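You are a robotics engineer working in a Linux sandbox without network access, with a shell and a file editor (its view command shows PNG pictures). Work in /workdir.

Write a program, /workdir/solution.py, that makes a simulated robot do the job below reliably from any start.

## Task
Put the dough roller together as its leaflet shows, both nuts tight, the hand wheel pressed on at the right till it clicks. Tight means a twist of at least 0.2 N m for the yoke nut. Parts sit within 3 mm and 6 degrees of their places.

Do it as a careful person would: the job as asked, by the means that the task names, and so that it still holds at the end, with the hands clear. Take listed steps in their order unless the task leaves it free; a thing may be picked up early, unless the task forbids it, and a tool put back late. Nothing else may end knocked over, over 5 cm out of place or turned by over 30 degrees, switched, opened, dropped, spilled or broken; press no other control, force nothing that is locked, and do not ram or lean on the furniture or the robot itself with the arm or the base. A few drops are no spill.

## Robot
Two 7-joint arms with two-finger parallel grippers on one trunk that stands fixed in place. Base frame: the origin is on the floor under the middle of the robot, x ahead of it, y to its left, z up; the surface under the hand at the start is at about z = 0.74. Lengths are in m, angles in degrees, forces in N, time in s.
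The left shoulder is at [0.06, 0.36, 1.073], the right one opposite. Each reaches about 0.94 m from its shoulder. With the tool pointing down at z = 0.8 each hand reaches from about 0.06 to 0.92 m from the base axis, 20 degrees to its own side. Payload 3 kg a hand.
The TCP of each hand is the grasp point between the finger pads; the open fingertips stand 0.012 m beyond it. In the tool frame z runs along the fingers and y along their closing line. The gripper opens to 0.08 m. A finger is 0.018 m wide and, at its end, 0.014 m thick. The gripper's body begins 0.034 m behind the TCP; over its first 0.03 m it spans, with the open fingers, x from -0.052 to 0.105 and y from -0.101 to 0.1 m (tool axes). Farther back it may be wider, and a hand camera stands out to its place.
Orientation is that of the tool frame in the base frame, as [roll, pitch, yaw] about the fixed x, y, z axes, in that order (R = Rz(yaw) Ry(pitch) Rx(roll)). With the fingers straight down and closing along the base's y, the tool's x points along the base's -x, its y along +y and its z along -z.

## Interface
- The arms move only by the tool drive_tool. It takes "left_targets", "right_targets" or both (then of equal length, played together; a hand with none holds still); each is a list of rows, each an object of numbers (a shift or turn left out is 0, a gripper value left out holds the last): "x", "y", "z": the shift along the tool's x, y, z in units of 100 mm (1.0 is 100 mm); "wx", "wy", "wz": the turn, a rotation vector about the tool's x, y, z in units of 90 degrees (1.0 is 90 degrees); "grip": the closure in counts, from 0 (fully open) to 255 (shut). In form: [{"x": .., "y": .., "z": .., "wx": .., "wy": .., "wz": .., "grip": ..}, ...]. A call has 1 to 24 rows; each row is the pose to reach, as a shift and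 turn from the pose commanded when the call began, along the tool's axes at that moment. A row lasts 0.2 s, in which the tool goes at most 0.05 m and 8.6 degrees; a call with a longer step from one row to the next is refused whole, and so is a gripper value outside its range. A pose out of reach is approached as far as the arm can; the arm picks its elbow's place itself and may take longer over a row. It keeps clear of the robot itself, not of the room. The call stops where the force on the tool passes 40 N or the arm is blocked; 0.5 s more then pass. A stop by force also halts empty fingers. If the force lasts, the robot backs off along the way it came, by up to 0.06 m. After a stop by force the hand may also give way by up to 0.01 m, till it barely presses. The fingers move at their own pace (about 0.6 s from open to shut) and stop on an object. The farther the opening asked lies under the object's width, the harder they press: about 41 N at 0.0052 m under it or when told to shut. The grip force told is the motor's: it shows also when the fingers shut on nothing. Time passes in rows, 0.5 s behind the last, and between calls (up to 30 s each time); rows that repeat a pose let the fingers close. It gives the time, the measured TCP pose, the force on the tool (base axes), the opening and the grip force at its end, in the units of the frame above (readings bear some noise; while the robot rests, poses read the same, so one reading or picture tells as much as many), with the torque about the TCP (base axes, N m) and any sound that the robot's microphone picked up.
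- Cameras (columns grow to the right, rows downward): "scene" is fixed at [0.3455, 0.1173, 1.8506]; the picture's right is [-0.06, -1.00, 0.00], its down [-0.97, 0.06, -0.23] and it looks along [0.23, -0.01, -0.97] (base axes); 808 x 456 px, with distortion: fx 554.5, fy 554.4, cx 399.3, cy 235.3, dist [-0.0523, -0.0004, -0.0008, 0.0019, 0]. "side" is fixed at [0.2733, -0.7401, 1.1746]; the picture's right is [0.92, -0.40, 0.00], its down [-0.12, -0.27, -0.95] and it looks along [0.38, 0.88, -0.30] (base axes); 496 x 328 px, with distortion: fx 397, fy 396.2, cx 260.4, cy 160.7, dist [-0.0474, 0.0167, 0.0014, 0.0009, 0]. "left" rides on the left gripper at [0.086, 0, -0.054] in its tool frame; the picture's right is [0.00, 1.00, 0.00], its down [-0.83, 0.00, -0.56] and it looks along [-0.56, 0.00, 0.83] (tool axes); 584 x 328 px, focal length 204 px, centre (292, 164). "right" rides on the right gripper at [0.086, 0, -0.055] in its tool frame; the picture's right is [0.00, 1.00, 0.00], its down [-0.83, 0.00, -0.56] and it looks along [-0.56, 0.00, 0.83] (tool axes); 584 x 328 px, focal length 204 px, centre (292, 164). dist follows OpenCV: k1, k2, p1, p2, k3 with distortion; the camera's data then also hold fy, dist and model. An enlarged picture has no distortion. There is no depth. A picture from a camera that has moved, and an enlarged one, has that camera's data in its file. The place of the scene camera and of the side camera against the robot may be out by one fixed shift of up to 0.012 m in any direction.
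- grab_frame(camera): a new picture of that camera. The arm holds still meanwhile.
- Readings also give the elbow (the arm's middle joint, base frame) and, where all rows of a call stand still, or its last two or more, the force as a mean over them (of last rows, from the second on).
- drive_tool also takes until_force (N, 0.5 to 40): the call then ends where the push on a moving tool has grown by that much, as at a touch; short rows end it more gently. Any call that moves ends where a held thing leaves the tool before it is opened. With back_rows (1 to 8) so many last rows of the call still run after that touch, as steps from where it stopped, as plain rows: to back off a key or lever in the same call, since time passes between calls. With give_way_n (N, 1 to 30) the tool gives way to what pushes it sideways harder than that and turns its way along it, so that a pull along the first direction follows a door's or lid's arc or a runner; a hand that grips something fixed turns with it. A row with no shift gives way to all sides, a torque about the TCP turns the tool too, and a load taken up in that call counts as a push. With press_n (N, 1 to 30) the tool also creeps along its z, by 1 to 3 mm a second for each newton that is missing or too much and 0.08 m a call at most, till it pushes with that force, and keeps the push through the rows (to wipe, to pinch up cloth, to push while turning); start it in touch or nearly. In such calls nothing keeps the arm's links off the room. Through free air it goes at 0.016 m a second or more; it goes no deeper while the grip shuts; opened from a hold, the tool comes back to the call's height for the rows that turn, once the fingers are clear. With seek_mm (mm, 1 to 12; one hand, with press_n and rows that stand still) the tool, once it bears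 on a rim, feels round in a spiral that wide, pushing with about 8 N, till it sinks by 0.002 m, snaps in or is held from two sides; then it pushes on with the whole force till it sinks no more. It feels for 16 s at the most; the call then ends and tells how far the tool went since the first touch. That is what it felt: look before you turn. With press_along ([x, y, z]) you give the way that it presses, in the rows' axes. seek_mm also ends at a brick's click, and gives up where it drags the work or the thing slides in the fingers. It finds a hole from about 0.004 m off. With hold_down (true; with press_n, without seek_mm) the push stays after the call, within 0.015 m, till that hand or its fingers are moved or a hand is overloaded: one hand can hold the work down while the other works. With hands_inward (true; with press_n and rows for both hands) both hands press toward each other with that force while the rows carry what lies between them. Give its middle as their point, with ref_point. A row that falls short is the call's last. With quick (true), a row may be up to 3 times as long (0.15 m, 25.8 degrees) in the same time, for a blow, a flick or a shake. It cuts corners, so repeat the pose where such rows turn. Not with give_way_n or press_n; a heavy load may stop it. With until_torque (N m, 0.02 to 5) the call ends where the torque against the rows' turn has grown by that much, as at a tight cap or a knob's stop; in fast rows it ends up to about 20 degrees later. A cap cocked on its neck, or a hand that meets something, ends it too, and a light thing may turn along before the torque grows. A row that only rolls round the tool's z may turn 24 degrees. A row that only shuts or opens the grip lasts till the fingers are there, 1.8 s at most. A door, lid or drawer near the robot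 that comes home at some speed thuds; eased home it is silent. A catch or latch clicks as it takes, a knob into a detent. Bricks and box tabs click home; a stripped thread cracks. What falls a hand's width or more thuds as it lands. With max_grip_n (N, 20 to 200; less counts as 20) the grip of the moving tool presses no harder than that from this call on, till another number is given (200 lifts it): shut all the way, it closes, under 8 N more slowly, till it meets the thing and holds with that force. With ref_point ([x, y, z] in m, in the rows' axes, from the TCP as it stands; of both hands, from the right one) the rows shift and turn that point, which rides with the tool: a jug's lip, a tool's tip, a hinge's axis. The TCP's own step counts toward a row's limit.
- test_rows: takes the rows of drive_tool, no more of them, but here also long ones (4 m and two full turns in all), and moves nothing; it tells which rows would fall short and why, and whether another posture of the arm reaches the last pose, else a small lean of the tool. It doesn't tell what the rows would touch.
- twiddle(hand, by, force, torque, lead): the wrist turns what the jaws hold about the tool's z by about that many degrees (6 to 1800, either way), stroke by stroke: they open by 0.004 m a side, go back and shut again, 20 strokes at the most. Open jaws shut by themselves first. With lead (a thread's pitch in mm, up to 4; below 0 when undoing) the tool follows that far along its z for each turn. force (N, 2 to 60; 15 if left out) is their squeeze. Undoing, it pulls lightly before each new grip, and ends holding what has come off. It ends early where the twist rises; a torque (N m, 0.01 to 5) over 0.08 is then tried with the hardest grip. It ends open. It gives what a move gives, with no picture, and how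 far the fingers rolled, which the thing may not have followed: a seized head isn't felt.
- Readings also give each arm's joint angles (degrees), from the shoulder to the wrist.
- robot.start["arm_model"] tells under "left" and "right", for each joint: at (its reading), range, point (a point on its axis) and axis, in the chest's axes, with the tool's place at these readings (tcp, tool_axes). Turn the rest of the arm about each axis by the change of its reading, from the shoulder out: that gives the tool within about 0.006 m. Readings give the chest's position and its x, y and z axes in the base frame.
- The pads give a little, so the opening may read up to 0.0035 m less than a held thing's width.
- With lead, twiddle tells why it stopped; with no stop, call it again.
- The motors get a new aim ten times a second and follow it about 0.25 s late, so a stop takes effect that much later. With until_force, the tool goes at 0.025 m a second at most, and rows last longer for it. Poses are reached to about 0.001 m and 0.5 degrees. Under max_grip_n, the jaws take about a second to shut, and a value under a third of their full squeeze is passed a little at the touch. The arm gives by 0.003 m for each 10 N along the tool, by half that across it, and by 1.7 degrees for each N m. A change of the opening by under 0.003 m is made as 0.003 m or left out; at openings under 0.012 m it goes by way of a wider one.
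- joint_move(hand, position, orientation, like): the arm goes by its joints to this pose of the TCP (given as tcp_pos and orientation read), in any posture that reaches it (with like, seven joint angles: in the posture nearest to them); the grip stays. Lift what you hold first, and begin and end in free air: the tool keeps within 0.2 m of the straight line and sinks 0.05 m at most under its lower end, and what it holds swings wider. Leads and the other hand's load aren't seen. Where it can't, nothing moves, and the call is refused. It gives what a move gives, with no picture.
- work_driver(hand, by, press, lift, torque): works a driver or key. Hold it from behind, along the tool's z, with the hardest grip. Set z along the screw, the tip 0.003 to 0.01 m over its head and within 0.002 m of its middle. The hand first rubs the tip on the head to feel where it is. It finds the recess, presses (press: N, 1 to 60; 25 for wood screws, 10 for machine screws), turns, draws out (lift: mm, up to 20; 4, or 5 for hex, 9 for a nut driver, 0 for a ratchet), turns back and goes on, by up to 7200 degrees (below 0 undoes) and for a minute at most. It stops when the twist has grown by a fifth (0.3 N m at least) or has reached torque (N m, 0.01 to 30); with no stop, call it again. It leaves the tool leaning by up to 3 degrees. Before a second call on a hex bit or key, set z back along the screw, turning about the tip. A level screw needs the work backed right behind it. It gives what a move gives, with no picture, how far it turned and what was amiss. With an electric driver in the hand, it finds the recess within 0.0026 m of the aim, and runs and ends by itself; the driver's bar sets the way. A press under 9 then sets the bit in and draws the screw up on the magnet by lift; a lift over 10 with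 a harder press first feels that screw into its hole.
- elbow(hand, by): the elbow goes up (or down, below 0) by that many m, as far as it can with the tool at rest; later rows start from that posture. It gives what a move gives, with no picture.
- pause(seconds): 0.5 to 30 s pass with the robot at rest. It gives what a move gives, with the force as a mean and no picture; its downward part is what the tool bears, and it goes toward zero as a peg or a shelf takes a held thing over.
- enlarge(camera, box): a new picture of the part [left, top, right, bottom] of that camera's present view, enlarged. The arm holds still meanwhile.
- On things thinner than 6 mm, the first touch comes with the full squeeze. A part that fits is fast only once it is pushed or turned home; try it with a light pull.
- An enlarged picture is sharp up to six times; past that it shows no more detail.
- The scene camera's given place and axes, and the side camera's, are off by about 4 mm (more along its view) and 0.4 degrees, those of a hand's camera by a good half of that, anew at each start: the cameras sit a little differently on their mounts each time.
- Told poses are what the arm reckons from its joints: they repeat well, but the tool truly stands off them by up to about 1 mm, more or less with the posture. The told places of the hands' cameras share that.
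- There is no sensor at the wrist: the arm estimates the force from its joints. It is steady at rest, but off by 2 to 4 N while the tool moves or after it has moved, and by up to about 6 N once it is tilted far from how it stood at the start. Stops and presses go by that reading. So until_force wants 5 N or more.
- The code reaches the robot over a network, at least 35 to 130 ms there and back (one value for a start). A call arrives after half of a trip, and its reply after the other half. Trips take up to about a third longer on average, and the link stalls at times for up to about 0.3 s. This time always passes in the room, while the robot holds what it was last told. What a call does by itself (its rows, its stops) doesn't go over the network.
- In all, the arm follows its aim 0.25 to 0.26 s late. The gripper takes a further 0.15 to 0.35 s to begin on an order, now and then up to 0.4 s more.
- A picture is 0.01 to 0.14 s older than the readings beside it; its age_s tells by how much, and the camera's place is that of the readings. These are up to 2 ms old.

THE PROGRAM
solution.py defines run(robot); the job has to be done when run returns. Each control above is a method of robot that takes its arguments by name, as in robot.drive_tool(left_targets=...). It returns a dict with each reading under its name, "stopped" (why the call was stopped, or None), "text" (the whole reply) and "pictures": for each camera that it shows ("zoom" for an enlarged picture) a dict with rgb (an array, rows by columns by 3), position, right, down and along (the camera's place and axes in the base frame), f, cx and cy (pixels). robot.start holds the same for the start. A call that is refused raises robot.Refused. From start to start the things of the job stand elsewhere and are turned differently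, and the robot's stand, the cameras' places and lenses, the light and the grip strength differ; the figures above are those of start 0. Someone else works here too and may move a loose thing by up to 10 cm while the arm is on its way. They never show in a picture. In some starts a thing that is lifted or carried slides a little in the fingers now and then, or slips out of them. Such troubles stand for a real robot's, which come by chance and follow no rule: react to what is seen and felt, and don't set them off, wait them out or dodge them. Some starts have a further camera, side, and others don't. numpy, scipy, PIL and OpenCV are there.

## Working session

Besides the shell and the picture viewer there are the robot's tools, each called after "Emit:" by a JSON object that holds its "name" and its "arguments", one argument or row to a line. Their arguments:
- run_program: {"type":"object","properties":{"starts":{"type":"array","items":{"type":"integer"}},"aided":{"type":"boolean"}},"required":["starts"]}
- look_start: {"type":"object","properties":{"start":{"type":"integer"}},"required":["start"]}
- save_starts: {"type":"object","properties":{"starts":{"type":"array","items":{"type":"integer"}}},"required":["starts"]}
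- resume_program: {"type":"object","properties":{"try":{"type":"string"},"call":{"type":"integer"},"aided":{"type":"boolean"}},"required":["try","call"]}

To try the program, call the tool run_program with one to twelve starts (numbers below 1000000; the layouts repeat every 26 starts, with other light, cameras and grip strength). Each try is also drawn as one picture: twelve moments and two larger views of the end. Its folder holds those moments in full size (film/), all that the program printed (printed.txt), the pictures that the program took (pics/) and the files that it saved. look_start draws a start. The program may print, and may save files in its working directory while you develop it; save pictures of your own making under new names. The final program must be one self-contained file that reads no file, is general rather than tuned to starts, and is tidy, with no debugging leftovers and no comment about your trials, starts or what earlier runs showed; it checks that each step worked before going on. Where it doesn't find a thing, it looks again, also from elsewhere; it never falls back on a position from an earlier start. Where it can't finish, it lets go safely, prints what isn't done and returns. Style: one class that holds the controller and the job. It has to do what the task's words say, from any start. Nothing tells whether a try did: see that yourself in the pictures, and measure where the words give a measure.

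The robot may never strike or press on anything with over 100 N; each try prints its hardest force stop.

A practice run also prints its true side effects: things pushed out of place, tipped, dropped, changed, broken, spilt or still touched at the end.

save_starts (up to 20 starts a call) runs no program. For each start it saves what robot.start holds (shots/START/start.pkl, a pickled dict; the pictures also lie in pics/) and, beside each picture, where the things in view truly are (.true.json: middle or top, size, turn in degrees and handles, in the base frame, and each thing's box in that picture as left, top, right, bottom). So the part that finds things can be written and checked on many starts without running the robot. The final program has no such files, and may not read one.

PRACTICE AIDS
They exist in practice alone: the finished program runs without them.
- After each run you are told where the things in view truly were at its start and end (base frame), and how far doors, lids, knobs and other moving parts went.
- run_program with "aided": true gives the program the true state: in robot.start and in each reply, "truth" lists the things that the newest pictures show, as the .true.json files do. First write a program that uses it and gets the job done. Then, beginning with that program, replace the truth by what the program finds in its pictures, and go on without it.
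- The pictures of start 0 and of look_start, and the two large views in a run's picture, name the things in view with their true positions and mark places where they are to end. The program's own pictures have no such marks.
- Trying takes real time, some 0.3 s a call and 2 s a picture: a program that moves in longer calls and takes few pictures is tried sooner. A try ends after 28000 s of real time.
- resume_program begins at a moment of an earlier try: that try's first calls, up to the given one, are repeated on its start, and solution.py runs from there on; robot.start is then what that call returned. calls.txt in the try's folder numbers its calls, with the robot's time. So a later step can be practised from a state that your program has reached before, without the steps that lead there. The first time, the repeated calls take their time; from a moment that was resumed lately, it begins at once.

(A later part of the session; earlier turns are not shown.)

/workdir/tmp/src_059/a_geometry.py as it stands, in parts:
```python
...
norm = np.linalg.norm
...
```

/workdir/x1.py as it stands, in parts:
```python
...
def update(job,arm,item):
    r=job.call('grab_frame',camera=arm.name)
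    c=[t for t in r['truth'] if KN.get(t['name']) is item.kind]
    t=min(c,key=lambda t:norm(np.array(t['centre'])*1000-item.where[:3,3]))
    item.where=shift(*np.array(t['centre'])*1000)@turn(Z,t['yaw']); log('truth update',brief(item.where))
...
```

```bash
cd /workdir; sed -n 1,243p src/b_shapes.py
```

```text
# --------------------------------------------------------------------------------------- shapes
# A shape has edges (rows of point and direction), boxes (two corners) and rods (start, axis,
# radius, length). Boxes and rods hide edges and stand in the hand's way.

def line(start, end, spacing=1.5):
    """A straight edge."""
    start, end = np.array(start, float), np.array(end, float)
    length = norm(end - start)
    count = max(2, round(length / spacing))
    along = 0.7 + (length - 1.4) * (np.arange(count) + 0.5) / count
    direction = (end - start) / length
    return np.c_[start + along[:, None] * direction, np.tile(direction, (count, 1))]


def arc(centre, axis, radius, first=0, last=360, spacing=1.5):
    """A round edge about the axis with this number."""
    count = max(6, round(np.radians(last - first) * radius / spacing))
    angle = np.radians(first + (np.arange(count) + 0.5) / count * (last - first))[:, None]
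    u, v = AXES[(axis + 1) % 3], AXES[(axis + 2) % 3]
    return np.c_[centre + radius * (np.cos(angle) * u + np.sin(angle) * v),
                 np.cos(angle) * v - np.sin(angle) * u]


def corners(box):
    return np.array(list(product(*zip(*box))), float)


def outline(box, spacing=1.5):
    points = corners(box)
    return np.vstack([line(points[i], points[i | bit], spacing)
                      for i in range(8) for bit in (1, 2, 4) if not i & bit])


def shape(edges=(), boxes=(), rods=(), outlined=None):
    """The first `outlined` rods (all if None) also show their silhouettes."""
    boxes = np.sort(np.array(boxes, float).reshape(-1, 2, 3), axis=1)
    rods = [(np.array(start, float), *rest) for start, *rest in rods]
    ends = [corners(box) for box in boxes]
    for start, axis, radius, length in rods:
        across = radius * (1 - AXES[axis])
        ends.append(np.array([start - across, start + across + length * AXES[axis]]))
    ends = np.vstack(ends)
    bounds = np.array([ends.min(0), ends.max(0)])
    return Record(edges=np.vstack([np.empty((0, 6)), *edges]), boxes=boxes, rods=rods,
                  outlined=rods[:outlined], bounds=bounds, radius=norm(ends, axis=1).max())


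SIGNS = list(product((-1, 1), repeat=2))
# The kit's dimensions; _Z is a height over the frame's underside, _H a part's own height.
SLOT_X, SLOT_Z = 75.0, 44.7
PIN_Y, PILLAR_Z, PIN_Z, STUD_Z = 19.2, 110.6, 122.0, 132.0
POST_X, POST_Y, POST_Z, POST_PIN_Z = 52.0, 48.0, 77.7, 89.0
BEARING_H, SPACER_H, YOKE_H, NUT_H, CHUTE_H = 22.0, 36.6, 12.0, 14.0, 14.0
STUB_START, STUB_END, HUB_X, RIM_X = 90.0, 108.0, -11.8, 7.5
BOARD_SIZE = np.array([760.0, 340.0, 12.0])
BASE_CORNER = np.array([94.6, 74.4, 14.0])


def frame_shape():
    """Origin under the base; the studs are at the back (+y) and the wheel goes to the right (+x)."""
    boxes = [[(*-BASE_CORNER[:2], 1.5), BASE_CORNER]]
    edges, rods = [outline(boxes[0], 4)], []
    for i, j in SIGNS:
        pillar = [(i * 69, j * 12.5, 14), (i * 81, j * 26, PILLAR_Z)]
        post = [(i * 46.2, j * 32.2, 14), (i * 57.7, j * 63.7, POST_Z)]
        boxes += [pillar, post, [(i * 69, 0, 14), (i * 81, j * 12.5, SLOT_Z)]]
        upright = outline(pillar, 2.5)
        edges += [upright[(abs(upright[:, 1]) > 13) | (upright[:, 2] > SLOT_Z)], outline(post, 2.5),
                  line((i * (SLOT_X + 6 * j), -12.5, SLOT_Z), (i * (SLOT_X + 6 * j), 12.5, SLOT_Z))]
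        for foot, top in (((i * SLOT_X, j * PIN_Y, PILLAR_Z), STUD_Z if j > 0 else PIN_Z),
                          ((i * POST_X, j * POST_Y, POST_Z), POST_PIN_Z)):
            rods.append((foot, 2, 3.0, top - foot[2] - 1))
            edges.append(arc((*foot[:2], top), 2, 2.0))
    return shape(edges, boxes, rods)


def block_shape(height, grooved):
    """An H-shaped block that slides between two pillars, with grooves in the given end faces."""
    top, groove = height / 2, 6.2
    floor = -top + groove * (-1 in grooved)
    boxes, edges = [[(-6.9, -11.7, floor), (6.9, 11.7, top - groove)]], []
    for i, j in SIGNS:
        boxes += [[(i * 6.9, j * groove, -top), (i * 11.85, j * 16.9, top)],
                  [(0, j * groove, -top), (i * 6.9, j * 11.7, top)],
                  [(i * 6.9, 0, floor), (i * 11.85, j * groove, top - groove)]]
        path = [(0, 11.7), (6.9, 11.7), (6.9, 16.9), (11.85, 16.9)]
        edges += [line((i * x, j * y, -top), (i * x, j * y, top)) for x, y in path[1:]]
        for end in (-1, 1):
            rim = path + ([(11.85, groove), (0, groove)] if end in grooved else [(11.85, 0)])
            points = [(i * x, j * y, end * top) for x, y in rim]
            edges += [line(a, b) for a, b in zip(points, points[1:])]
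    for i, end in product((-1, 1), grooved):
        edges.append(arc((i * 11.85, 0, end * (top + 0.3)), 0, groove + 0.1, 95 + 90 * end, 265 + 90 * end))
    return shape(edges, boxes)


def roller_shape(stub):
    """Axis along x; the drive roller's stub for the wheel is at +x."""
    rods = [((-61, 0, 0), 0, 18.0, 122), ((-89.5, 0, 0), 0, 6.0, 28.5), ((61, 0, 0), 0, 6.0, 28.5)]
    edges = [arc((i * x, 0, 0), 0, radius) for i in (-1, 1) for x, radius in ((60.7, 18), (62, 16.7), (89.7, 5.7))]
    if stub:
        rods.append(((89.5, 0, 0), 0, 4.9, STUB_END - STUB_START))
        edges.append(arc((STUB_END - 0.5, 0, 0), 0, 4.7))
    return shape(edges, rods=rods)


def yoke_shape():
    box = [(-9.7, -30, -YOKE_H / 2), (9.7, 30, YOKE_H / 2)]
    holes = [arc((0, j * PIN_Y, k * YOKE_H / 2), 2, 3.65, spacing=0.8) for j, k in SIGNS]
    return shape([outline(box), *holes], [box])


def nut_shape():
    """A knurled disc with a boss under it."""
    rings = ((7, 13.25, 1.2), (7, 4.1, 0.8), (6, 14.0, 2.0), (-2.1, 14.0, 2.0), (-3.1, 13.25, 1.2),
             (-3.1, 8.9, 1.2), (-7, 8.5, 1.2), (-7, 4.1, 0.8))
    rods = [((0, 0, -2.1), 2, 14.0, 8.1), ((0, 0, -7), 2, 8.6, 3.9), ((0, 0, -3.1), 2, 13.2, 10.1)]
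    return shape([arc((0, 0, z), 2, radius, spacing=spacing) for z, radius, spacing in rings], rods=rods, outlined=2)


def chute_shape():
    """A thin plate between two blocks with holes."""
    low, plate = -CHUTE_H / 2, 2.8 - CHUTE_H / 2
    boxes, edges = [[(-45.1, -27.9, low), (45.1, 27.9, plate)]], []
    for i in (-1, 1):
        boxes.append([(i * 45.1, -27.9, low), (i * 59, 27.9, -low)])
        edges += [outline(boxes[-1], 2), line((i * 45.1, -27.9, plate), (i * 45.1, 27.9, plate), 2),
                  line((-45.1, i * 27.9, plate), (45.1, i * 27.9, plate), 2),
                  *(arc((i * POST_X, 0, z), 2, 3.7, spacing=1.0) for z in (low, -low))]
    return shape(edges, boxes)


def wheel_shape():
    """Axis along x, the handle on the +x side at +y. A ring of short rods stands for the rim."""
    rods = [((HUB_X, 0, 0), 0, 12.0, RIM_X - HUB_X), ((13, 35, 0), 0, 5.5, 15), ((RIM_X, 35, 0), 0, 4.0, 23.5)]
    rods += [((-RIM_X, 36 * np.cos(a), 36 * np.sin(a)), 0, 3.6, 15) for a in np.radians(range(0, 360, 9))]
    edges = [arc((x, 0, 0), 0, radius) for x in (HUB_X, RIM_X) for radius in (12.0, 5.45)]
    edges += [arc((i * x, 0, 0), 0, radius, spacing=2.5)
              for i in (-1, 1) for x, radius in ((5.5, 40.0), (7.55, 38.0), (7.55, 32.0))]
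    return shape([*edges, arc((31, 35, 0), 0, 4.0)], rods=rods, outlined=2)


def handle_shape():
    """Rings just inside the wheel's handle, with the hub and the rim that may hide them."""
    rings = [arc((x, 35, 0), 0, 4.3 if 13 < x < 28 else 3.1, spacing=3) for x in range(12, 31, 3)]
    return shape(rings, rods=[rod for rod in wheel_shape().rods if rod[0][0] < 0], outlined=0)


def board_shape():
    """Origin in the middle of the top; +y is the back. Chocks and a cradle hold rollers and wheel."""
    top = [(*-BOARD_SIZE[:2] / 2, -BOARD_SIZE[2]), (*BOARD_SIZE[:2] / 2, 0)]
    chocks = [[(-275 + i * 44, y + j * 13, 0), (-275 + i * 57, y + j * 22, 8)] for y in (50, 120) for i, j in SIGNS]
    cradle = [[(336 + i * 8, 64, 0), (336 + i * 16, 138, 23)] for i in (-1, 1)]
    cradle += [[(320, 101 + j * 27, 0), (352, 101 + j * 37, 23)] for j in (-1, 1)]
    edges = outline(top, 10)
    return shape([edges[edges[:, 2] == 0]], [top, *chocks, *cradle])


def leaflet_shape(margin=0.0):
    """A leaning sheet with a printed grid, the origin in the middle of its foot; steps fill it out."""
    lines = [((-210, up), (210, up)) for up in (0, 93, 176, 260, 297)] + [((x, 0), (x, 297)) for x in (-210, -101, 210)]
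    lines += [((0, 93), (0, 260)), ((101, 93), (101, 260)), ((50, 8), (50, 93))]
    sheet = shift(0, 6, 5) @ turn(X, 60)
    steps = [[(-210 - margin, 9.3 * k - 3, 0), (210 + margin, 200 + margin, 16.1 * k + 4)] for k in range(17)]
    return shape([line(*apply(sheet, np.c_[ends, (0, 0)]), 4) for ends in lines], steps)


def finger_shape(width):
    """Both fingers in the tool frame, at the given opening."""
    slices = ((9, 0, 14, -7, 12), (10, 8, 19, -13, -6), (10.5, 12, 23.5, -19, -13), (10.5, 12, 26.5, -34, -19))
    return shape(boxes=[[(-x, j * (width / 2 + near), low), (x, j * (width / 2 + far), high)]
                        for j in (-1, 1) for x, near, far, low, high in slices])


def pad_shape(width):
    """The edges of the black finger pads that face the hand's camera."""
    paths = [((8.75, 9.5, -5.5), (8.75, 9.5, 7)), ((-8, 7.8, -6.5), (8, 7.8, -6.5)), ((8.75, 1, 9.3), (8.75, 9, 9.3)),
             ((8.75, 1, -5.7), (8.75, 9, -5.7)), ((-8.75, 1, -5.7), (-8.75, 8, -5.7))]
    return shape([line(*(path + Y * width / 2) * (1, j, 1), 0.4) for path in paths for j in (-1, 1)], HOUSING.boxes)


# The gripper's body, the block on its back, its camera with the bracket, and the wrist.
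PALM = shape(boxes=[[(-21, -101, -60), (21, 101, -35)], [(-29, -101, -150), (29, 101, -60)],
                    [(-51, -22, -86), (-27, 22, -45)], [(-38, -22, -50), (-21, 22, -41)],
                    [(76, -13, -84), (101, 13, -49)], [(101, -13, -84), (111, 13, -57)],
                    [(28, -6, -104), (80, 6, -68)], [(-46, -46, -210), (46, 46, -105)]])
HOUSING = shape(boxes=PALM.boxes[:2])


def solids(body, where):
    """The corners of boxes that together fill a body."""
    boxes = list(body.boxes)
    for start, axis, radius, length in body.rods:
        for angle in np.radians((15, 35, 55, 75)):
            half = radius * 1.06 * (np.cos(angle) * AXES[axis - 1] + np.sin(angle) * AXES[axis - 2])
            boxes.append([start - half, start + half + length * AXES[axis]])
    return apply(where, np.array(boxes)[:, list(product((0, 1), repeat=3)), (0, 1, 2)])


def hidden(body, points, eye):
    """Which points the body hides from the eye, all in the body's own frame."""
    rays = eye - points + 1e-9
    low = (body.boxes[:, 0, None] + 0.15 - points) / rays
    high = (body.boxes[:, 1, None] - 0.15 - points) / rays
    enter, leave = np.minimum(low, high).max(2), np.maximum(low, high).min(2)
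    result = ((enter < leave) & (leave > 0) & (enter < 1)).any(0)
    for start, axis, radius, length in body.rods:
        offset, across = points - start, 1 - AXES[axis]
        a, b = rays ** 2 @ across, (offset * rays) @ across
        spread = b * b - a * (offset ** 2 @ across - (radius - 0.15) ** 2)
        root = np.sqrt(np.maximum(spread, 0))
        ends = (np.array([[0.15], [length - 0.15]]) - offset[:, axis]) / rays[:, axis]
        enter, leave = np.maximum((-b - root) / a, ends.min(0)), np.minimum((root - b) / a, ends.max(0))
        result |= (enter < leave) & (leave > 0) & (enter < 1)
    return result


def touches(body, points, margin):
    """Whether any of the points, in the body's own frame, lies in it or this close to it."""
    points = points[((points > body.bounds[0] - margin) & (points < body.bounds[1] + margin)).all(1)]
    hits = [((points > low - margin) & (points < high + margin)).all(1) for low, high in body.boxes]
    for start, axis, radius, length in body.rods:
        offset = points - start
        hits.append((offset ** 2 @ (1 - AXES[axis]) < (radius + margin) ** 2)
                    & (abs(offset[:, axis] - length / 2) < length / 2 + margin))
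    return np.any(hits)


def seen_edges(body, eye):
    """The edges and silhouettes that show from the eye, in the body's own frame."""
    edges = [body.edges]
    for start, axis, radius, length in body.outlined:
        toward = (eye - start) * (1 - AXES[axis])
        distance = max(norm(toward), radius)
        toward, ratio = toward / distance, radius / distance
        aside = np.cross(AXES[axis], toward) * np.sqrt(1 - ratio ** 2)
        for side in (-1, 1):
            foot = start + radius * (ratio * toward + side * aside)
            edges.append(line(foot, foot + length * AXES[axis], 1.5 + length / 100))
    edges = np.vstack(edges)
    return edges[~hidden(body, edges[:, :3], eye)]
```

```bash
cd /workdir && sed -n 590,745p runs/064_start81/log.txt | cut -c1-190
```

```text
   . 498 9 (300.3 -328.3 768.2 | 180.0 -22.0 115.6) F [0.5, 0.2, 0.8] T [-0.17, -0.16, 0.3] w 75.9 
   feel left 0.8 [ 0.84 -0.03  0.09] wrist err [-10.  -5.   0.] [ -2. -15.  -5.] bend 23 str 244 Q right [-36.4, 11.1, 40.4, 170.0, 54.0, 16.3, 14.6]
   . 499  (300.1 -328.3 768.3 | -179.9 -22.0 115.6) F [-1.4, -0.3, 0.7] T [-0.16, -0.22, 0.1] w 59.0 
   ! 500 drive_tool right stopped in row 6 (right hand): the held thing left the tool; the commanded pose is now the measured one 
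   . 500 16 (300.1 -328.2 790.2 | 180.0 -21.8 115.6) F [-1.2, -1.0, -0.7] T [0.02, -0.32, -0.05] w 19.1 
   feel left 8.1 [-0.05  0.08  8.1 ] wrist err [-2. -1.  0.] [-0. -3. -1.] bend 25 str 227 Q right [-36.1, 2.4, 41.5, 171.7, 54.2, 23.4, 16.9]
< take FAILED cpu 0.0
> review #500 t596
 > find_frame #500 t596
    fit239 p505 frame 0.67/284 (656.2 -204.7 751.2 | 0.1 -0.1 135.7) d [ 0.02 -0.38  0.    0.    0.    0.  ] n1
    fit240 p505 frame 0.59/238 (656.2 -204.7 751.2 | -0.1 0.1 -44.3) d [ 0.01  0.32  0.   -0.   -0.    0.06] n1
 > locate #505 t602 scene <chute (443.9 -137.9 758.1 | 0.0 0.0 37.1)>
    fit241 p506 chute 0.71/153 (443.9 -137.9 758.1 | 0.0 0.0 37.1) d [ 0.03 -0.03  0.    0.    0.   -0.01] n4
 > locate #506 t602 scene <hand wheel (443.6 -468.9 790.7 | 0.0 0.0 -135.0)>
    fit242 p507 hand wheel 0.42/108 (443.7 -468.9 790.7 | 0.0 0.0 -135.0) d [-0.02  0.05  0.    0.    0.    0.01] n4
 > locate #507 t602 scene <nut (490.8 -184.5 758.1 | 0.0 0.0 0.0)>
    fit243 p508 nut 0.70/72 (490.8 -184.5 758.1 | 0.0 0.0 0.0) d [0.   0.03 0.   0.   0.   0.  ] n4
 > locate #508 t602 scene <nut (392.2 -320.9 758.1 | 0.0 0.0 0.0)>
    fit244 p509 nut 0.65/65 (392.3 -320.9 758.1 | 0.0 0.0 0.0) d [0.06 0.01 0.   0.   0.   0.  ] n4
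 > locate #509 t602 scene <chute (802.5 105.0 758.1 | 0.0 0.0 39.7)>
    fit245 p510 chute 0.80/199 (802.5 105.0 758.1 | 0.0 0.0 39.6) d [-0.01  0.    0.    0.    0.   -0.01] n4
 > find_parts #510 t602
  > search #510 t602
     rec246 p519 yoke 0.65/95 (297.6 -323.6 757.1 | 0.0 0.0 114.7)
> plan #519 t602 [<yoke (297.6 -323.6 757.1 | 0.0 0.0 114.7)>]
   ! 520 test_rows right  right hand would fall short: row 9, 10, 11, 12 (row 9: joint 2, 4 at its end (1 is at the shoulder); short by 0.042 m and 16.0 degrees; another posture of the arm r
   ! 521 test_rows right  right hand would fall short: row 9, 10, 11 (row 9: joint 2, 4 at its end (1 is at the shoulder); short by 0.029 m and 11.0 degrees; another posture of the arm reach
   ! 522 test_rows right  right hand would fall short: row 8, 9, 10, 11, 12, 13, 14, 15 (row 8: the arm would meet the robot's body; short by 0.031 m and 12.0 degrees; another posture of the
   ! 523 test_rows right  right hand would fall short: row 8, 9 (row 8: joint 2, 4 at its end (1 is at the shoulder); short by 0.032 m and 12.0 degrees; another posture of the arm reaches th
   ! 524 test_rows right  right hand would fall short: row 8, 9 (row 8: joint 2, 4 at its end (1 is at the shoulder); short by 0.022 m and 7.0 degrees; another posture of the arm reaches the
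   ! 525 test_rows right  right hand would fall short: row 9, 10, 11, 12 (row 9: joint 2, 4 at its end (1 is at the shoulder); short by 0.042 m and 16.0 degrees; another posture of the arm r
   ! 526 test_rows right  right hand would fall short: row 9, 10, 11 (row 9: joint 2, 4 at its end (1 is at the shoulder); short by 0.029 m and 11.0 degrees; another posture of the arm reach
   ! 527 test_rows right  right hand would fall short: row 8, 9, 10, 11, 12, 13, 14, 15 (row 8: the arm would meet the robot's body; short by 0.031 m and 12.0 degrees; another posture of the
   ! 528 test_rows right  right hand would fall short: row 8, 9 (row 8: joint 2, 4 at its end (1 is at the shoulder); short by 0.032 m and 12.0 degrees; another posture of the arm reaches th
   ! 529 test_rows right  right hand would fall short: row 8, 9 (row 8: joint 2, 4 at its end (1 is at the shoulder); short by 0.022 m and 7.0 degrees; another posture of the arm reaches the
   ! 530 test_rows right  right hand would fall short: row 9, 10, 11, 12 (row 9: joint 2, 4 at its end (1 is at the shoulder); short by 0.042 m and 16.0 degrees; another posture of the arm r
   ! 531 test_rows right  right hand would fall short: row 9, 10, 11 (row 9: joint 2, 4 at its end (1 is at the shoulder); short by 0.029 m and 11.0 degrees; another posture of the arm reach
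   ! 532 test_rows right  right hand would fall short: row 8, 9, 10, 11, 12, 13, 14, 15 (row 8: the arm would meet the robot's body; short by 0.031 m and 12.0 degrees; another posture of the
   ! 533 test_rows right  right hand would fall short: row 8, 9 (row 8: joint 2, 4 at its end (1 is at the shoulder); short by 0.032 m and 12.0 degrees; another posture of the arm reaches th
   ! 534 test_rows right  right hand would fall short: row 8, 9 (row 8: joint 2, 4 at its end (1 is at the shoulder); short by 0.022 m and 7.0 degrees; another posture of the arm reaches the
   ! 535 test_rows right  right hand would fall short: row 9, 10, 11, 12 (row 9: joint 2, 4 at its end (1 is at the shoulder); short by 0.042 m and 16.0 degrees; another posture of the arm r
   ! 536 test_rows right  right hand would fall short: row 9, 10, 11 (row 9: joint 2, 4 at its end (1 is at the shoulder); short by 0.029 m and 11.0 degrees; another posture of the arm reach
   ! 537 test_rows right  right hand would fall short: row 8, 9, 10, 11, 12, 13, 14, 15 (row 8: the arm would meet the robot's body; short by 0.031 m and 12.0 degrees; another posture of the
   ! 538 test_rows right  right hand would fall short: row 8, 9 (row 8: joint 2, 4 at its end (1 is at the shoulder); short by 0.032 m and 12.0 degrees; another posture of the arm reaches th
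   ! 539 test_rows right  right hand would fall short: row 8, 9 (row 8: joint 2, 4 at its end (1 is at the shoulder); short by 0.022 m and 7.0 degrees; another posture of the arm reaches the
   ! 540 test_rows right  right hand would fall short: row 9, 10, 11, 12 (row 9: joint 2, 4 at its end (1 is at the shoulder); short by 0.042 m and 16.0 degrees; another posture of the arm r
   ! 541 test_rows right  right hand would fall short: row 9, 10, 11 (row 9: joint 2, 4 at its end (1 is at the shoulder); short by 0.029 m and 11.0 degrees; another posture of the arm reach
   ! 542 test_rows right  right hand would fall short: row 8, 9, 10, 11, 12, 13, 14, 15 (row 8: the arm would meet the robot's body; short by 0.031 m and 12.0 degrees; another posture of the
   ! 543 test_rows right  right hand would fall short: row 8, 9 (row 8: joint 2, 4 at its end (1 is at the shoulder); short by 0.032 m and 12.0 degrees; another posture of the arm reaches th
   ! 544 test_rows right  right hand would fall short: row 8, 9 (row 8: joint 2, 4 at its end (1 is at the shoulder); short by 0.022 m and 7.0 degrees; another posture of the arm reaches the
   ! 545 test_rows right  right hand would fall short: row 9, 10, 11, 12 (row 9: joint 2, 4 at its end (1 is at the shoulder); short by 0.042 m and 16.0 degrees; another posture of the arm r
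   ! 546 test_rows right  right hand would fall short: row 9, 10, 11 (row 9: joint 2, 4 at its end (1 is at the shoulder); short by 0.029 m and 11.0 degrees; another posture of the arm reach
   ! 547 test_rows right  right hand would fall short: row 8, 9, 10, 11, 12, 13, 14, 15 (row 8: the arm would meet the robot's body; short by 0.031 m and 12.0 degrees; another posture of the
   ! 548 test_rows right  right hand would fall short: row 8, 9 (row 8: joint 2, 4 at its end (1 is at the shoulder); short by 0.032 m and 12.0 degrees; another posture of the arm reaches th
   ! 549 test_rows right  right hand would fall short: row 8, 9 (row 8: joint 2, 4 at its end (1 is at the shoulder); short by 0.022 m and 7.0 degrees; another posture of the arm reaches the
   ! 550 test_rows right  right hand would fall short: row 9, 10, 11, 12 (row 9: joint 2, 4 at its end (1 is at the shoulder); short by 0.042 m and 16.0 degrees; another posture of the arm r
   ! 551 test_rows right  right hand would fall short: row 9, 10, 11 (row 9: joint 2, 4 at its end (1 is at the shoulder); short by 0.029 m and 11.0 degrees; another posture of the arm reach
   ! 552 test_rows right  right hand would fall short: row 8, 9, 10, 11, 12, 13, 14, 15 (row 8: the arm would meet the robot's body; short by 0.031 m and 12.0 degrees; another posture of the
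   ! 553 test_rows right  right hand would fall short: row 8, 9 (row 8: joint 2, 4 at its end (1 is at the shoulder); short by 0.032 m and 12.0 degrees; another posture of the arm reaches th
   ! 554 test_rows right  right hand would fall short: row 8, 9 (row 8: joint 2, 4 at its end (1 is at the shoulder); short by 0.022 m and 7.0 degrees; another posture of the arm reaches the
   ! 555 test_rows right  right hand would fall short: row 9, 10, 11, 12 (row 9: joint 2, 4 at its end (1 is at the shoulder); short by 0.042 m and 16.0 degrees; another posture of the arm r
   ! 556 test_rows right  right hand would fall short: row 9, 10, 11 (row 9: joint 2, 4 at its end (1 is at the shoulder); short by 0.029 m and 11.0 degrees; another posture of the arm reach
   ! 557 test_rows right  right hand would fall short: row 8, 9, 10, 11, 12, 13, 14, 15 (row 8: the arm would meet the robot's body; short by 0.031 m and 12.0 degrees; another posture of the
   ! 558 test_rows right  right hand would fall short: row 8, 9 (row 8: joint 2, 4 at its end (1 is at the shoulder); short by 0.032 m and 12.0 degrees; another posture of the arm reaches th
   ! 559 test_rows right  right hand would fall short: row 8, 9 (row 8: joint 2, 4 at its end (1 is at the shoulder); short by 0.022 m and 7.0 degrees; another posture of the arm reaches the
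< plan None cpu 42.1
> review #559 t602
 > find_frame #559 t602
    fit247 p561 frame 0.66/278 (656.2 -204.7 751.2 | 0.1 -0.1 135.7) d [-0.02  0.    0.   -0.   -0.   -0.01] n1
    fit248 p561 frame 0.59/236 (656.2 -204.8 751.2 | -0.1 0.1 -44.3) d [ 0.05 -0.05  0.   -0.   -0.    0.05] n1
 > locate #561 t602 scene <chute (443.9 -137.9 758.1 | 0.0 0.0 37.1)>
    fit249 p562 chute 0.71/153 (443.9 -137.9 758.1 | 0.0 0.0 37.1) d [ 0.03 -0.03  0.    0.    0.   -0.01] n4
 > locate #562 t602 scene <hand wheel (443.6 -468.9 790.7 | 0.0 0.0 -135.0)>
    fit250 p563 hand wheel 0.42/106 (443.7 -468.9 790.7 | 0.0 0.0 -135.1) d [-0.01  0.04  0.    0.    0.   -0.  ] n4
 > locate #563 t602 scene <nut (490.8 -184.5 758.1 | 0.0 0.0 0.0)>
    fit251 p564 nut 0.70/72 (490.8 -184.5 758.1 | 0.0 0.0 0.0) d [0.01 0.03 0.   0.   0.   0.  ] n4
 > locate #564 t602 scene <nut (392.2 -320.9 758.1 | 0.0 0.0 0.0)>
    fit252 p565 nut 0.65/65 (392.3 -320.9 758.1 | 0.0 0.0 0.0) d [0.05 0.01 0.   0.   0.   0.  ] n4
 > locate #565 t602 scene <chute (802.5 105.0 758.1 | 0.0 0.0 39.7)>
    fit253 p566 chute 0.80/200 (802.5 105.0 758.1 | 0.0 0.0 39.6) d [-0.01  0.01  0.    0.    0.   -0.01] n4
 > locate #566 t602 scene <yoke (297.6 -323.6 757.1 | 0.0 0.0 114.7)>
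    fit254 p567 yoke 0.65/95 (297.6 -323.6 757.1 | 0.0 0.0 114.7) d [ 0. -0.  0.  0.  0.  0.] n4
 > find_parts #567 t602
  > search #567 t602
> plan #575 t602 [<yoke (297.6 -323.6 757.1 | 0.0 0.0 114.7)>]
   ! 576 test_rows right  right hand would fall short: row 9, 10, 11, 12 (row 9: joint 2, 4 at its end (1 is at the shoulder); short by 0.042 m and 16.0 degrees; another posture of the arm r
   ! 577 test_rows right  right hand would fall short: row 9, 10, 11 (row 9: joint 2, 4 at its end (1 is at the shoulder); short by 0.029 m and 11.0 degrees; another posture of the arm reach
   ! 578 test_rows right  right hand would fall short: row 8, 9, 10, 11, 12, 13, 14, 15 (row 8: the arm would meet the robot's body; short by 0.031 m and 12.0 degrees; another posture of the
   ! 579 test_rows right  right hand would fall short: row 8, 9 (row 8: joint 2, 4 at its end (1 is at the shoulder); short by 0.032 m and 12.0 degrees; another posture of the arm reaches th
   ! 580 test_rows right  right hand would fall short: row 8, 9 (row 8: joint 2, 4 at its end (1 is at the shoulder); short by 0.022 m and 7.0 degrees; another posture of the arm reaches the
   ! 581 test_rows right  right hand would fall short: row 9, 10, 11, 12 (row 9: joint 2, 4 at its end (1 is at the shoulder); short by 0.042 m and 16.0 degrees; another posture of the arm r
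   ! 582 test_rows right  right hand would fall short: row 9, 10, 11 (row 9: joint 2, 4 at its end (1 is at the shoulder); short by 0.029 m and 11.0 degrees; another posture of the arm reach
   ! 583 test_rows right  right hand would fall short: row 8, 9, 10, 11, 12, 13, 14, 15 (row 8: the arm would meet the robot's body; short by 0.031 m and 12.0 degrees; another posture of the
   ! 584 test_rows right  right hand would fall short: row 8, 9 (row 8: joint 2, 4 at its end (1 is at the shoulder); short by 0.032 m and 12.0 degrees; another posture of the arm reaches th
   ! 585 test_rows right  right hand would fall short: row 8, 9 (row 8: joint 2, 4 at its end (1 is at the shoulder); short by 0.022 m and 7.0 degrees; another posture of the arm reaches the
   ! 586 test_rows right  right hand would fall short: row 9, 10, 11, 12 (row 9: joint 2, 4 at its end (1 is at the shoulder); short by 0.042 m and 16.0 degrees; another posture of the arm r
   ! 587 test_rows right  right hand would fall short: row 9, 10, 11 (row 9: joint 2, 4 at its end (1 is at the shoulder); short by 0.029 m and 11.0 degrees; another posture of the arm reach
   ! 588 test_rows right  right hand would fall short: row 8, 9, 10, 11, 12, 13, 14, 15 (row 8: the arm would meet the robot's body; short by 0.031 m and 12.0 degrees; another posture of the
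   ! 589 test_rows right  right hand would fall short: row 8, 9 (row 8: joint 2, 4 at its end (1 is at the shoulder); short by 0.032 m and 12.0 degrees; another posture of the arm reaches th
   ! 590 test_rows right  right hand would fall short: row 8, 9 (row 8: joint 2, 4 at its end (1 is at the shoulder); short by 0.022 m and 7.0 degrees; another posture of the arm reaches the
   ! 591 test_rows right  right hand would fall short: row 9, 10, 11, 12 (row 9: joint 2, 4 at its end (1 is at the shoulder); short by 0.042 m and 16.0 degrees; another posture of the arm r
   ! 592 test_rows right  right hand would fall short: row 9, 10, 11 (row 9: joint 2, 4 at its end (1 is at the shoulder); short by 0.029 m and 11.0 degrees; another posture of the arm reach
   ! 593 test_rows right  right hand would fall short: row 8, 9, 10, 11, 12, 13, 14, 15 (row 8: the arm would meet the robot's body; short by 0.031 m and 12.0 degrees; another posture of the
   ! 594 test_rows right  right hand would fall short: row 8, 9 (row 8: joint 2, 4 at its end (1 is at the shoulder); short by 0.032 m and 12.0 degrees; another posture of the arm reaches th
   ! 595 test_rows right  right hand would fall short: row 8, 9 (row 8: joint 2, 4 at its end (1 is at the shoulder); short by 0.022 m and 7.0 degrees; another posture of the arm reaches the
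   ! 596 test_rows right  right hand would fall short: row 9, 10, 11, 12 (row 9: joint 2, 4 at its end (1 is at the shoulder); short by 0.042 m and 16.0 degrees; another posture of the arm r
   ! 597 test_rows right  right hand would fall short: row 9, 10, 11 (row 9: joint 2, 4 at its end (1 is at the shoulder); short by 0.029 m and 11.0 degrees; another posture of the arm reach
   ! 598 test_rows right  right hand would fall short: row 8, 9, 10, 11, 12, 13, 14, 15 (row 8: the arm would meet the robot's body; short by 0.031 m and 12.0 degrees; another posture of the
   ! 599 test_rows right  right hand would fall short: row 8, 9 (row 8: joint 2, 4 at its end (1 is at the shoulder); short by 0.032 m and 12.0 degrees; another posture of the arm reaches th
   ! 600 test_rows right  right hand would fall short: row 8, 9 (row 8: joint 2, 4 at its end (1 is at the shoulder); short by 0.022 m and 7.0 degrees; another posture of the arm reaches the
   ! 601 test_rows right  right hand would fall short: row 9, 10, 11, 12 (row 9: joint 2, 4 at its end (1 is at the shoulder); short by 0.042 m and 16.0 degrees; another posture of the arm r
   ! 602 test_rows right  right hand would fall short: row 9, 10, 11 (row 9: joint 2, 4 at its end (1 is at the shoulder); short by 0.029 m and 11.0 degrees; another posture of the arm reach
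   ! 603 test_rows right  right hand would fall short: row 8, 9, 10, 11, 12, 13, 14, 15 (row 8: the arm would meet the robot's body; short by 0.031 m and 12.0 degrees; another posture of the
   ! 604 test_rows right  right hand would fall short: row 8, 9 (row 8: joint 2, 4 at its end (1 is at the shoulder); short by 0.032 m and 12.0 degrees; another posture of the arm reaches th
   ! 605 test_rows right  right hand would fall short: row 8, 9 (row 8: joint 2, 4 at its end (1 is at the shoulder); short by 0.022 m and 7.0 degrees; another posture of the arm reaches the
   ! 606 test_rows right  right hand would fall short: row 9, 10, 11, 12 (row 9: joint 2, 4 at its end (1 is at the shoulder); short by 0.042 m and 16.0 degrees; another posture of the arm r
   ! 607 test_rows right  right hand would fall short: row 9, 10, 11 (row 9: joint 2, 4 at its end (1 is at the shoulder); short by 0.029 m and 11.0 degrees; another posture of the arm reach
   ! 608 test_rows right  right hand would fall short: row 8, 9, 10, 11, 12, 13, 14, 15 (row 8: the arm would meet the robot's body; short by 0.031 m and 12.0 degrees; another posture of the
   ! 609 test_rows right  right hand would fall short: row 8, 9 (row 8: joint 2, 4 at its end (1 is at the shoulder); short by 0.032 m and 12.0 degrees; another posture of the arm reaches th
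   ! 610 test_rows right  right hand would fall short: row 8, 9 (row 8: joint 2, 4 at its end (1 is at the shoulder); short by 0.022 m and 7.0 degrees; another posture of the arm reaches the
   ! 611 test_rows right  right hand would fall short: row 9, 10, 11, 12 (row 9: joint 2, 4 at its end (1 is at the shoulder); short by 0.042 m and 16.0 degrees; another posture of the arm r
   ! 612 test_rows right  right hand would fall short: row 9, 10, 11 (row 9: joint 2, 4 at its end (1 is at the shoulder); short by 0.029 m and 11.0 degrees; another posture of the arm reach
   ! 613 test_rows right  right hand would fall short: row 8, 9, 10, 11, 12, 13, 14, 15 (row 8: the arm would meet the robot's body; short by 0.031 m and 12.0 degrees; another posture of the
   ! 614 test_rows right  right hand would fall short: row 8, 9 (row 8: joint 2, 4 at its end (1 is at the shoulder); short by 0.032 m and 12.0 degrees; another posture of the arm reaches th
   ! 615 test_rows right  right hand would fall short: row 8, 9 (row 8: joint 2, 4 at its end (1 is at the shoulder); short by 0.022 m and 7.0 degrees; another posture of the arm reaches the
< plan None cpu 42.7
> review #615 t602
 > find_frame #615 t602
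    fit255 p617 frame 0.66/280 (656.2 -204.7 751.2 | 0.1 -0.1 135.6) d [ 0.   -0.01  0.   -0.   -0.   -0.01] n1
    fit256 p617 frame 0.59/238 (656.2 -204.8 751.2 | -0.1 0.1 -44.3) d [ 0.03 -0.05  0.   -0.   -0.    0.05] n1
 > locate #617 t602 scene <chute (443.9 -137.9 758.1 | 0.0 0.0 37.1)>
    fit257 p618 chute 0.71/153 (443.9 -137.9 758.1 | 0.0 0.0 37.1) d [ 0.04 -0.03  0.    0.    0.   -0.01] n4
 > locate #618 t602 scene <hand wheel (443.6 -468.9 790.7 | 0.0 0.0 -135.0)>
    fit258 p619 hand wheel 0.43/105 (443.7 -468.9 790.7 | 0.0 0.0 -135.1) d [-0.01  0.05  0.    0.    0.   -0.01] n4
 > locate #619 t602 scene <nut (490.8 -184.5 758.1 | 0.0 0.0 0.0)>
    fit259 p620 nut 0.69/72 (490.8 -184.5 758.1 | 0.0 0.0 0.0) d [0.01 0.03 0.   0.   0.   0.  ] n4
 > locate #620 t602 scene <nut (392.2 -320.9 758.1 | 0.0 0.0 0.0)>
    fit260 p621 nut 0.65/65 (392.3 -320.9 758.1 | 0.0 0.0 0.0) d [0.06 0.01 0.   0.   0.   0.  ] n4
 > locate #621 t602 scene <chute (802.5 105.0 758.1 | 0.0 0.0 39.7)>
    fit261 p622 chute 0.80/199 (802.5 105.0 758.1 | 0.0 0.0 39.6) d [-0.01  0.    0.    0.    0.   -0.02] n4
 > locate #622 t602 scene <yoke (297.6 -323.6 757.1 | 0.0 0.0 114.7)>
    fit262 p623 yoke 0.65/95 (297.6 -323.6 757.1 | 0.0 0.0 114.7) d [-0.   -0.01  0.    0.    0.   -0.01] n4
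 > find_parts #623 t602
  > search #623 t602
> locate #637 t712 right <yoke (297.6 -323.6 757.1 | 0.0 0.0 114.7)>
   fit263 p638 yoke 0.68/98 (297.2 -322.7 757.0 | -0.1 -0.1 114.6) d [ 0.95  0.   -0.13 -0.05 -0.11 -0.07] n4
   fit264 p638 yoke 0.68/99 (297.1 -322.6 756.9 | -0.1 -0.2 114.6) d [ 0.1   0.06 -0.1  -0.02 -0.1  -0.  ] n1
   rec265 p638 yoke 0.68/99 (297.1 -322.6 756.9 | -0.1 -0.2 114.6)
> plan #638 t712 [<yoke (297.1 -322.6 756.9 | -0.1 -0.2 114.6)>]
< plan <move yoke right cost 2.2 lift 0.0 w 60/76 grasp (-4.6 0.0 11.1 | 180.0 -22.5 -0.0) to S(75.0 0.0 116.6 | 0.0 0.0 180.0)> cpu 0.2
   . 642  (371.8 -367.0 894.7 | 179.9 11.7 -30.0) F [0.9, 1.6, 0.7] T [-0.2, 0.04, 0.32] w 76.3 
> locate #650 t730 right <yoke (297.1 -322.6 756.9 | -0.1 -0.2 114.6)>
   fit266 p651 yoke 0.80/114 (297.5 -324.1 757.1 | -0.1 -0.1 114.8) d [-1.47  0.22  0.24 -0.    0.09  0.19] n4
   fit267 p651 yoke 0.80/115 (297.5 -324.0 757.3 | -0.1 -0.0 114.8) d [ 0.04  0.    0.12 -0.    0.09 -0.  ] n1
   rec268 p651 yoke 0.81/115 (297.5 -324.0 757.3 | -0.1 -0.0 114.8)
> take #651 t730
```

```bash
cd /workdir && ls runs/064_start94 | grep -v "^fit\|^p0\|^state" ; ls runs/064_start94/film | head -30; python3 - <<'EOF'
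import numpy as np,re,io,contextlib
allD={}
for f in ('chk','chk58','chk64'):
    with contextlib.redirect_stdout(io.StringIO()):
        m=__import__(f)
    allD.update({(f,k):v for k,v in m.D.items()})
W=[];D=[];WD=[]
for t in allD.values():
    f,*ps=t.split('|'); F=np.array(list(map(float,f.split()))[:2]); P={p.split()[0]:np.array(list(map(float,p.split()[1:4]))) for p in ps}
    if 'W' in P and 'D' in P: W.append(np.linalg.norm(P['W'][:2]-F)); D.append(np.linalg.norm(P['D'][:2]-F)); WD.append(np.linalg.norm(P['W'][:2]-P['D'][:2]))
print(len(W),np.mean(W),np.std(W),np.mean(D),np.std(D),np.mean(WD),np.std(WD)); print(np.round(sorted(W),1))
EOF
grep -A12 "> press" runs/064_start94/log.txt | cut -c1-150 | head -60
```

```text
calls.txt
film
film.png
log.txt
pics
printed.txt
solution.py
start.pkl
00_0s.png
01_50s.png
02_83s.png
03_133s.png
04_186s.png
05_289s.png
06_402s.png
07_579s.png
08_677s.png
09_840s.png
10_982s.png
11_1147s.png
> press #757 t1105
   . 758  (609.6 -56.2 826.4 | 173.2 -25.5 93.3) F [-1.0, -4.6, 0.2] T [0.07, -0.21, 0.09] w 10.6 
   . 759  (610.2 -55.8 826.1 | 173.2 -25.5 93.4) F [-1.9, -6.3, 1.0] T [0.09, -0.22, 0.16] w 10.6 
   . 760  (610.3 -55.7 826.2 | 173.2 -25.4 93.4) F [-1.5, -9.7, 1.2] T [0.05, -0.22, 0.18] w 10.9 
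   . 761  (610.7 -55.2 826.3 | 173.2 -25.4 93.4) F [-2.1, -12.0, 0.5] T [0.08, -0.34, 0.25] w 10.9 
   . 762  (610.9 -54.3 826.4 | 173.2 -25.3 93.4) F [-1.8, -13.1, 0.9] T [0.0, -0.32, 0.32] w 10.9 
   . 763  (611.1 -53.9 826.4 | 173.2 -25.2 93.5) F [-2.6, -14.1, 0.7] T [-0.06, -0.28, 0.37] w 11.2 
   . 764  (611.2 -53.7 826.4 | 173.2 -25.2 93.4) F [-2.1, -15.8, 0.6] T [-0.05, -0.3, 0.34] w 11.2 
   . 765  (611.3 -53.6 826.4 | 173.3 -25.2 93.3) F [-4.2, -18.9, 1.2] T [-0.04, -0.26, 0.35] w 11.2 
   . 766  (611.3 -53.5 826.4 | 173.3 -25.2 93.2) F [-3.7, -20.4, 1.3] T [-0.05, -0.26, 0.35] w 11.2 
   . 767  (611.4 -53.5 826.4 | 173.3 -25.2 93.1) F [-5.8, -23.2, 1.6] T [-0.07, -0.26, 0.33] w 11.2 
   . 768  (611.4 -53.2 826.5 | 173.3 -25.1 93.0) F [-4.4, -26.1, 1.4] T [-0.06, -0.25, 0.32] w 11.2 
< press FAILED cpu 0.0
--
  > press #778 t1127
     . 779  (577.2 -54.5 825.4 | 179.6 -29.9 90.8) F [-0.9, -0.4, 0.3] T [0.03, -0.03, 0.03] w 0.0 
     . 780  (576.7 -53.6 825.5 | 179.6 -29.9 90.8) F [-1.2, 0.5, 0.3] T [-0.03, -0.11, -0.04] w 0.0 
     . 781  (577.0 -52.6 825.5 | 179.6 -29.9 90.8) F [-0.2, 0.9, 0.4] T [-0.15, -0.15, 0.04] w 0.0 
     . 782  (577.0 -52.2 825.5 | 179.6 -29.8 90.7) F [-1.5, -3.1, 0.2] T [-0.11, -0.18, 0.01] w 0.0 
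     . 783  (577.0 -52.2 825.5 | 179.7 -29.8 90.7) F [-1.5, -3.6, 0.3] T [-0.11, -0.16, 0.02] w 0.0 
     . 784  (577.4 -51.9 825.5 | 179.7 -29.8 90.7) F [-3.1, -6.3, 0.4] T [-0.12, -0.17, 0.04] w 0.0 
     . 785  (577.4 -51.8 825.5 | 179.7 -29.7 90.6) F [-3.2, -7.9, 0.8] T [-0.13, -0.16, 0.04] w 0.0 
     . 786  (577.4 -51.7 825.5 | 179.7 -29.7 90.5) F [-2.6, -9.4, 0.7] T [-0.14, -0.16, 0.04] w 0.0 
     . 787  (577.4 -51.4 825.6 | 179.8 -29.6 90.5) F [-4.6, -12.6, 1.2] T [-0.16, -0.14, 0.07] w 0.0 
     . 788  (577.6 -51.4 825.8 | 179.7 -29.6 90.4) F [-3.9, -13.9, 1.2] T [-0.17, -0.14, 0.07] w 0.0 
     . 789  (577.7 -51.1 825.8 | 179.8 -29.6 90.4) F [-6.3, -17.2, 1.7] T [-0.17, -0.14, 0.09] w 0.0 
     . 790  (577.6 -51.0 825.8 | 179.8 -29.5 90.3) F [-5.4, -18.3, 1.5] T [-0.18, -0.14, 0.08] w 0.0 Traceback (most recent call last):
  File "<stdin>", line 6, in <module>
AttributeError: module 'chk58' has no attribute 'D'
```

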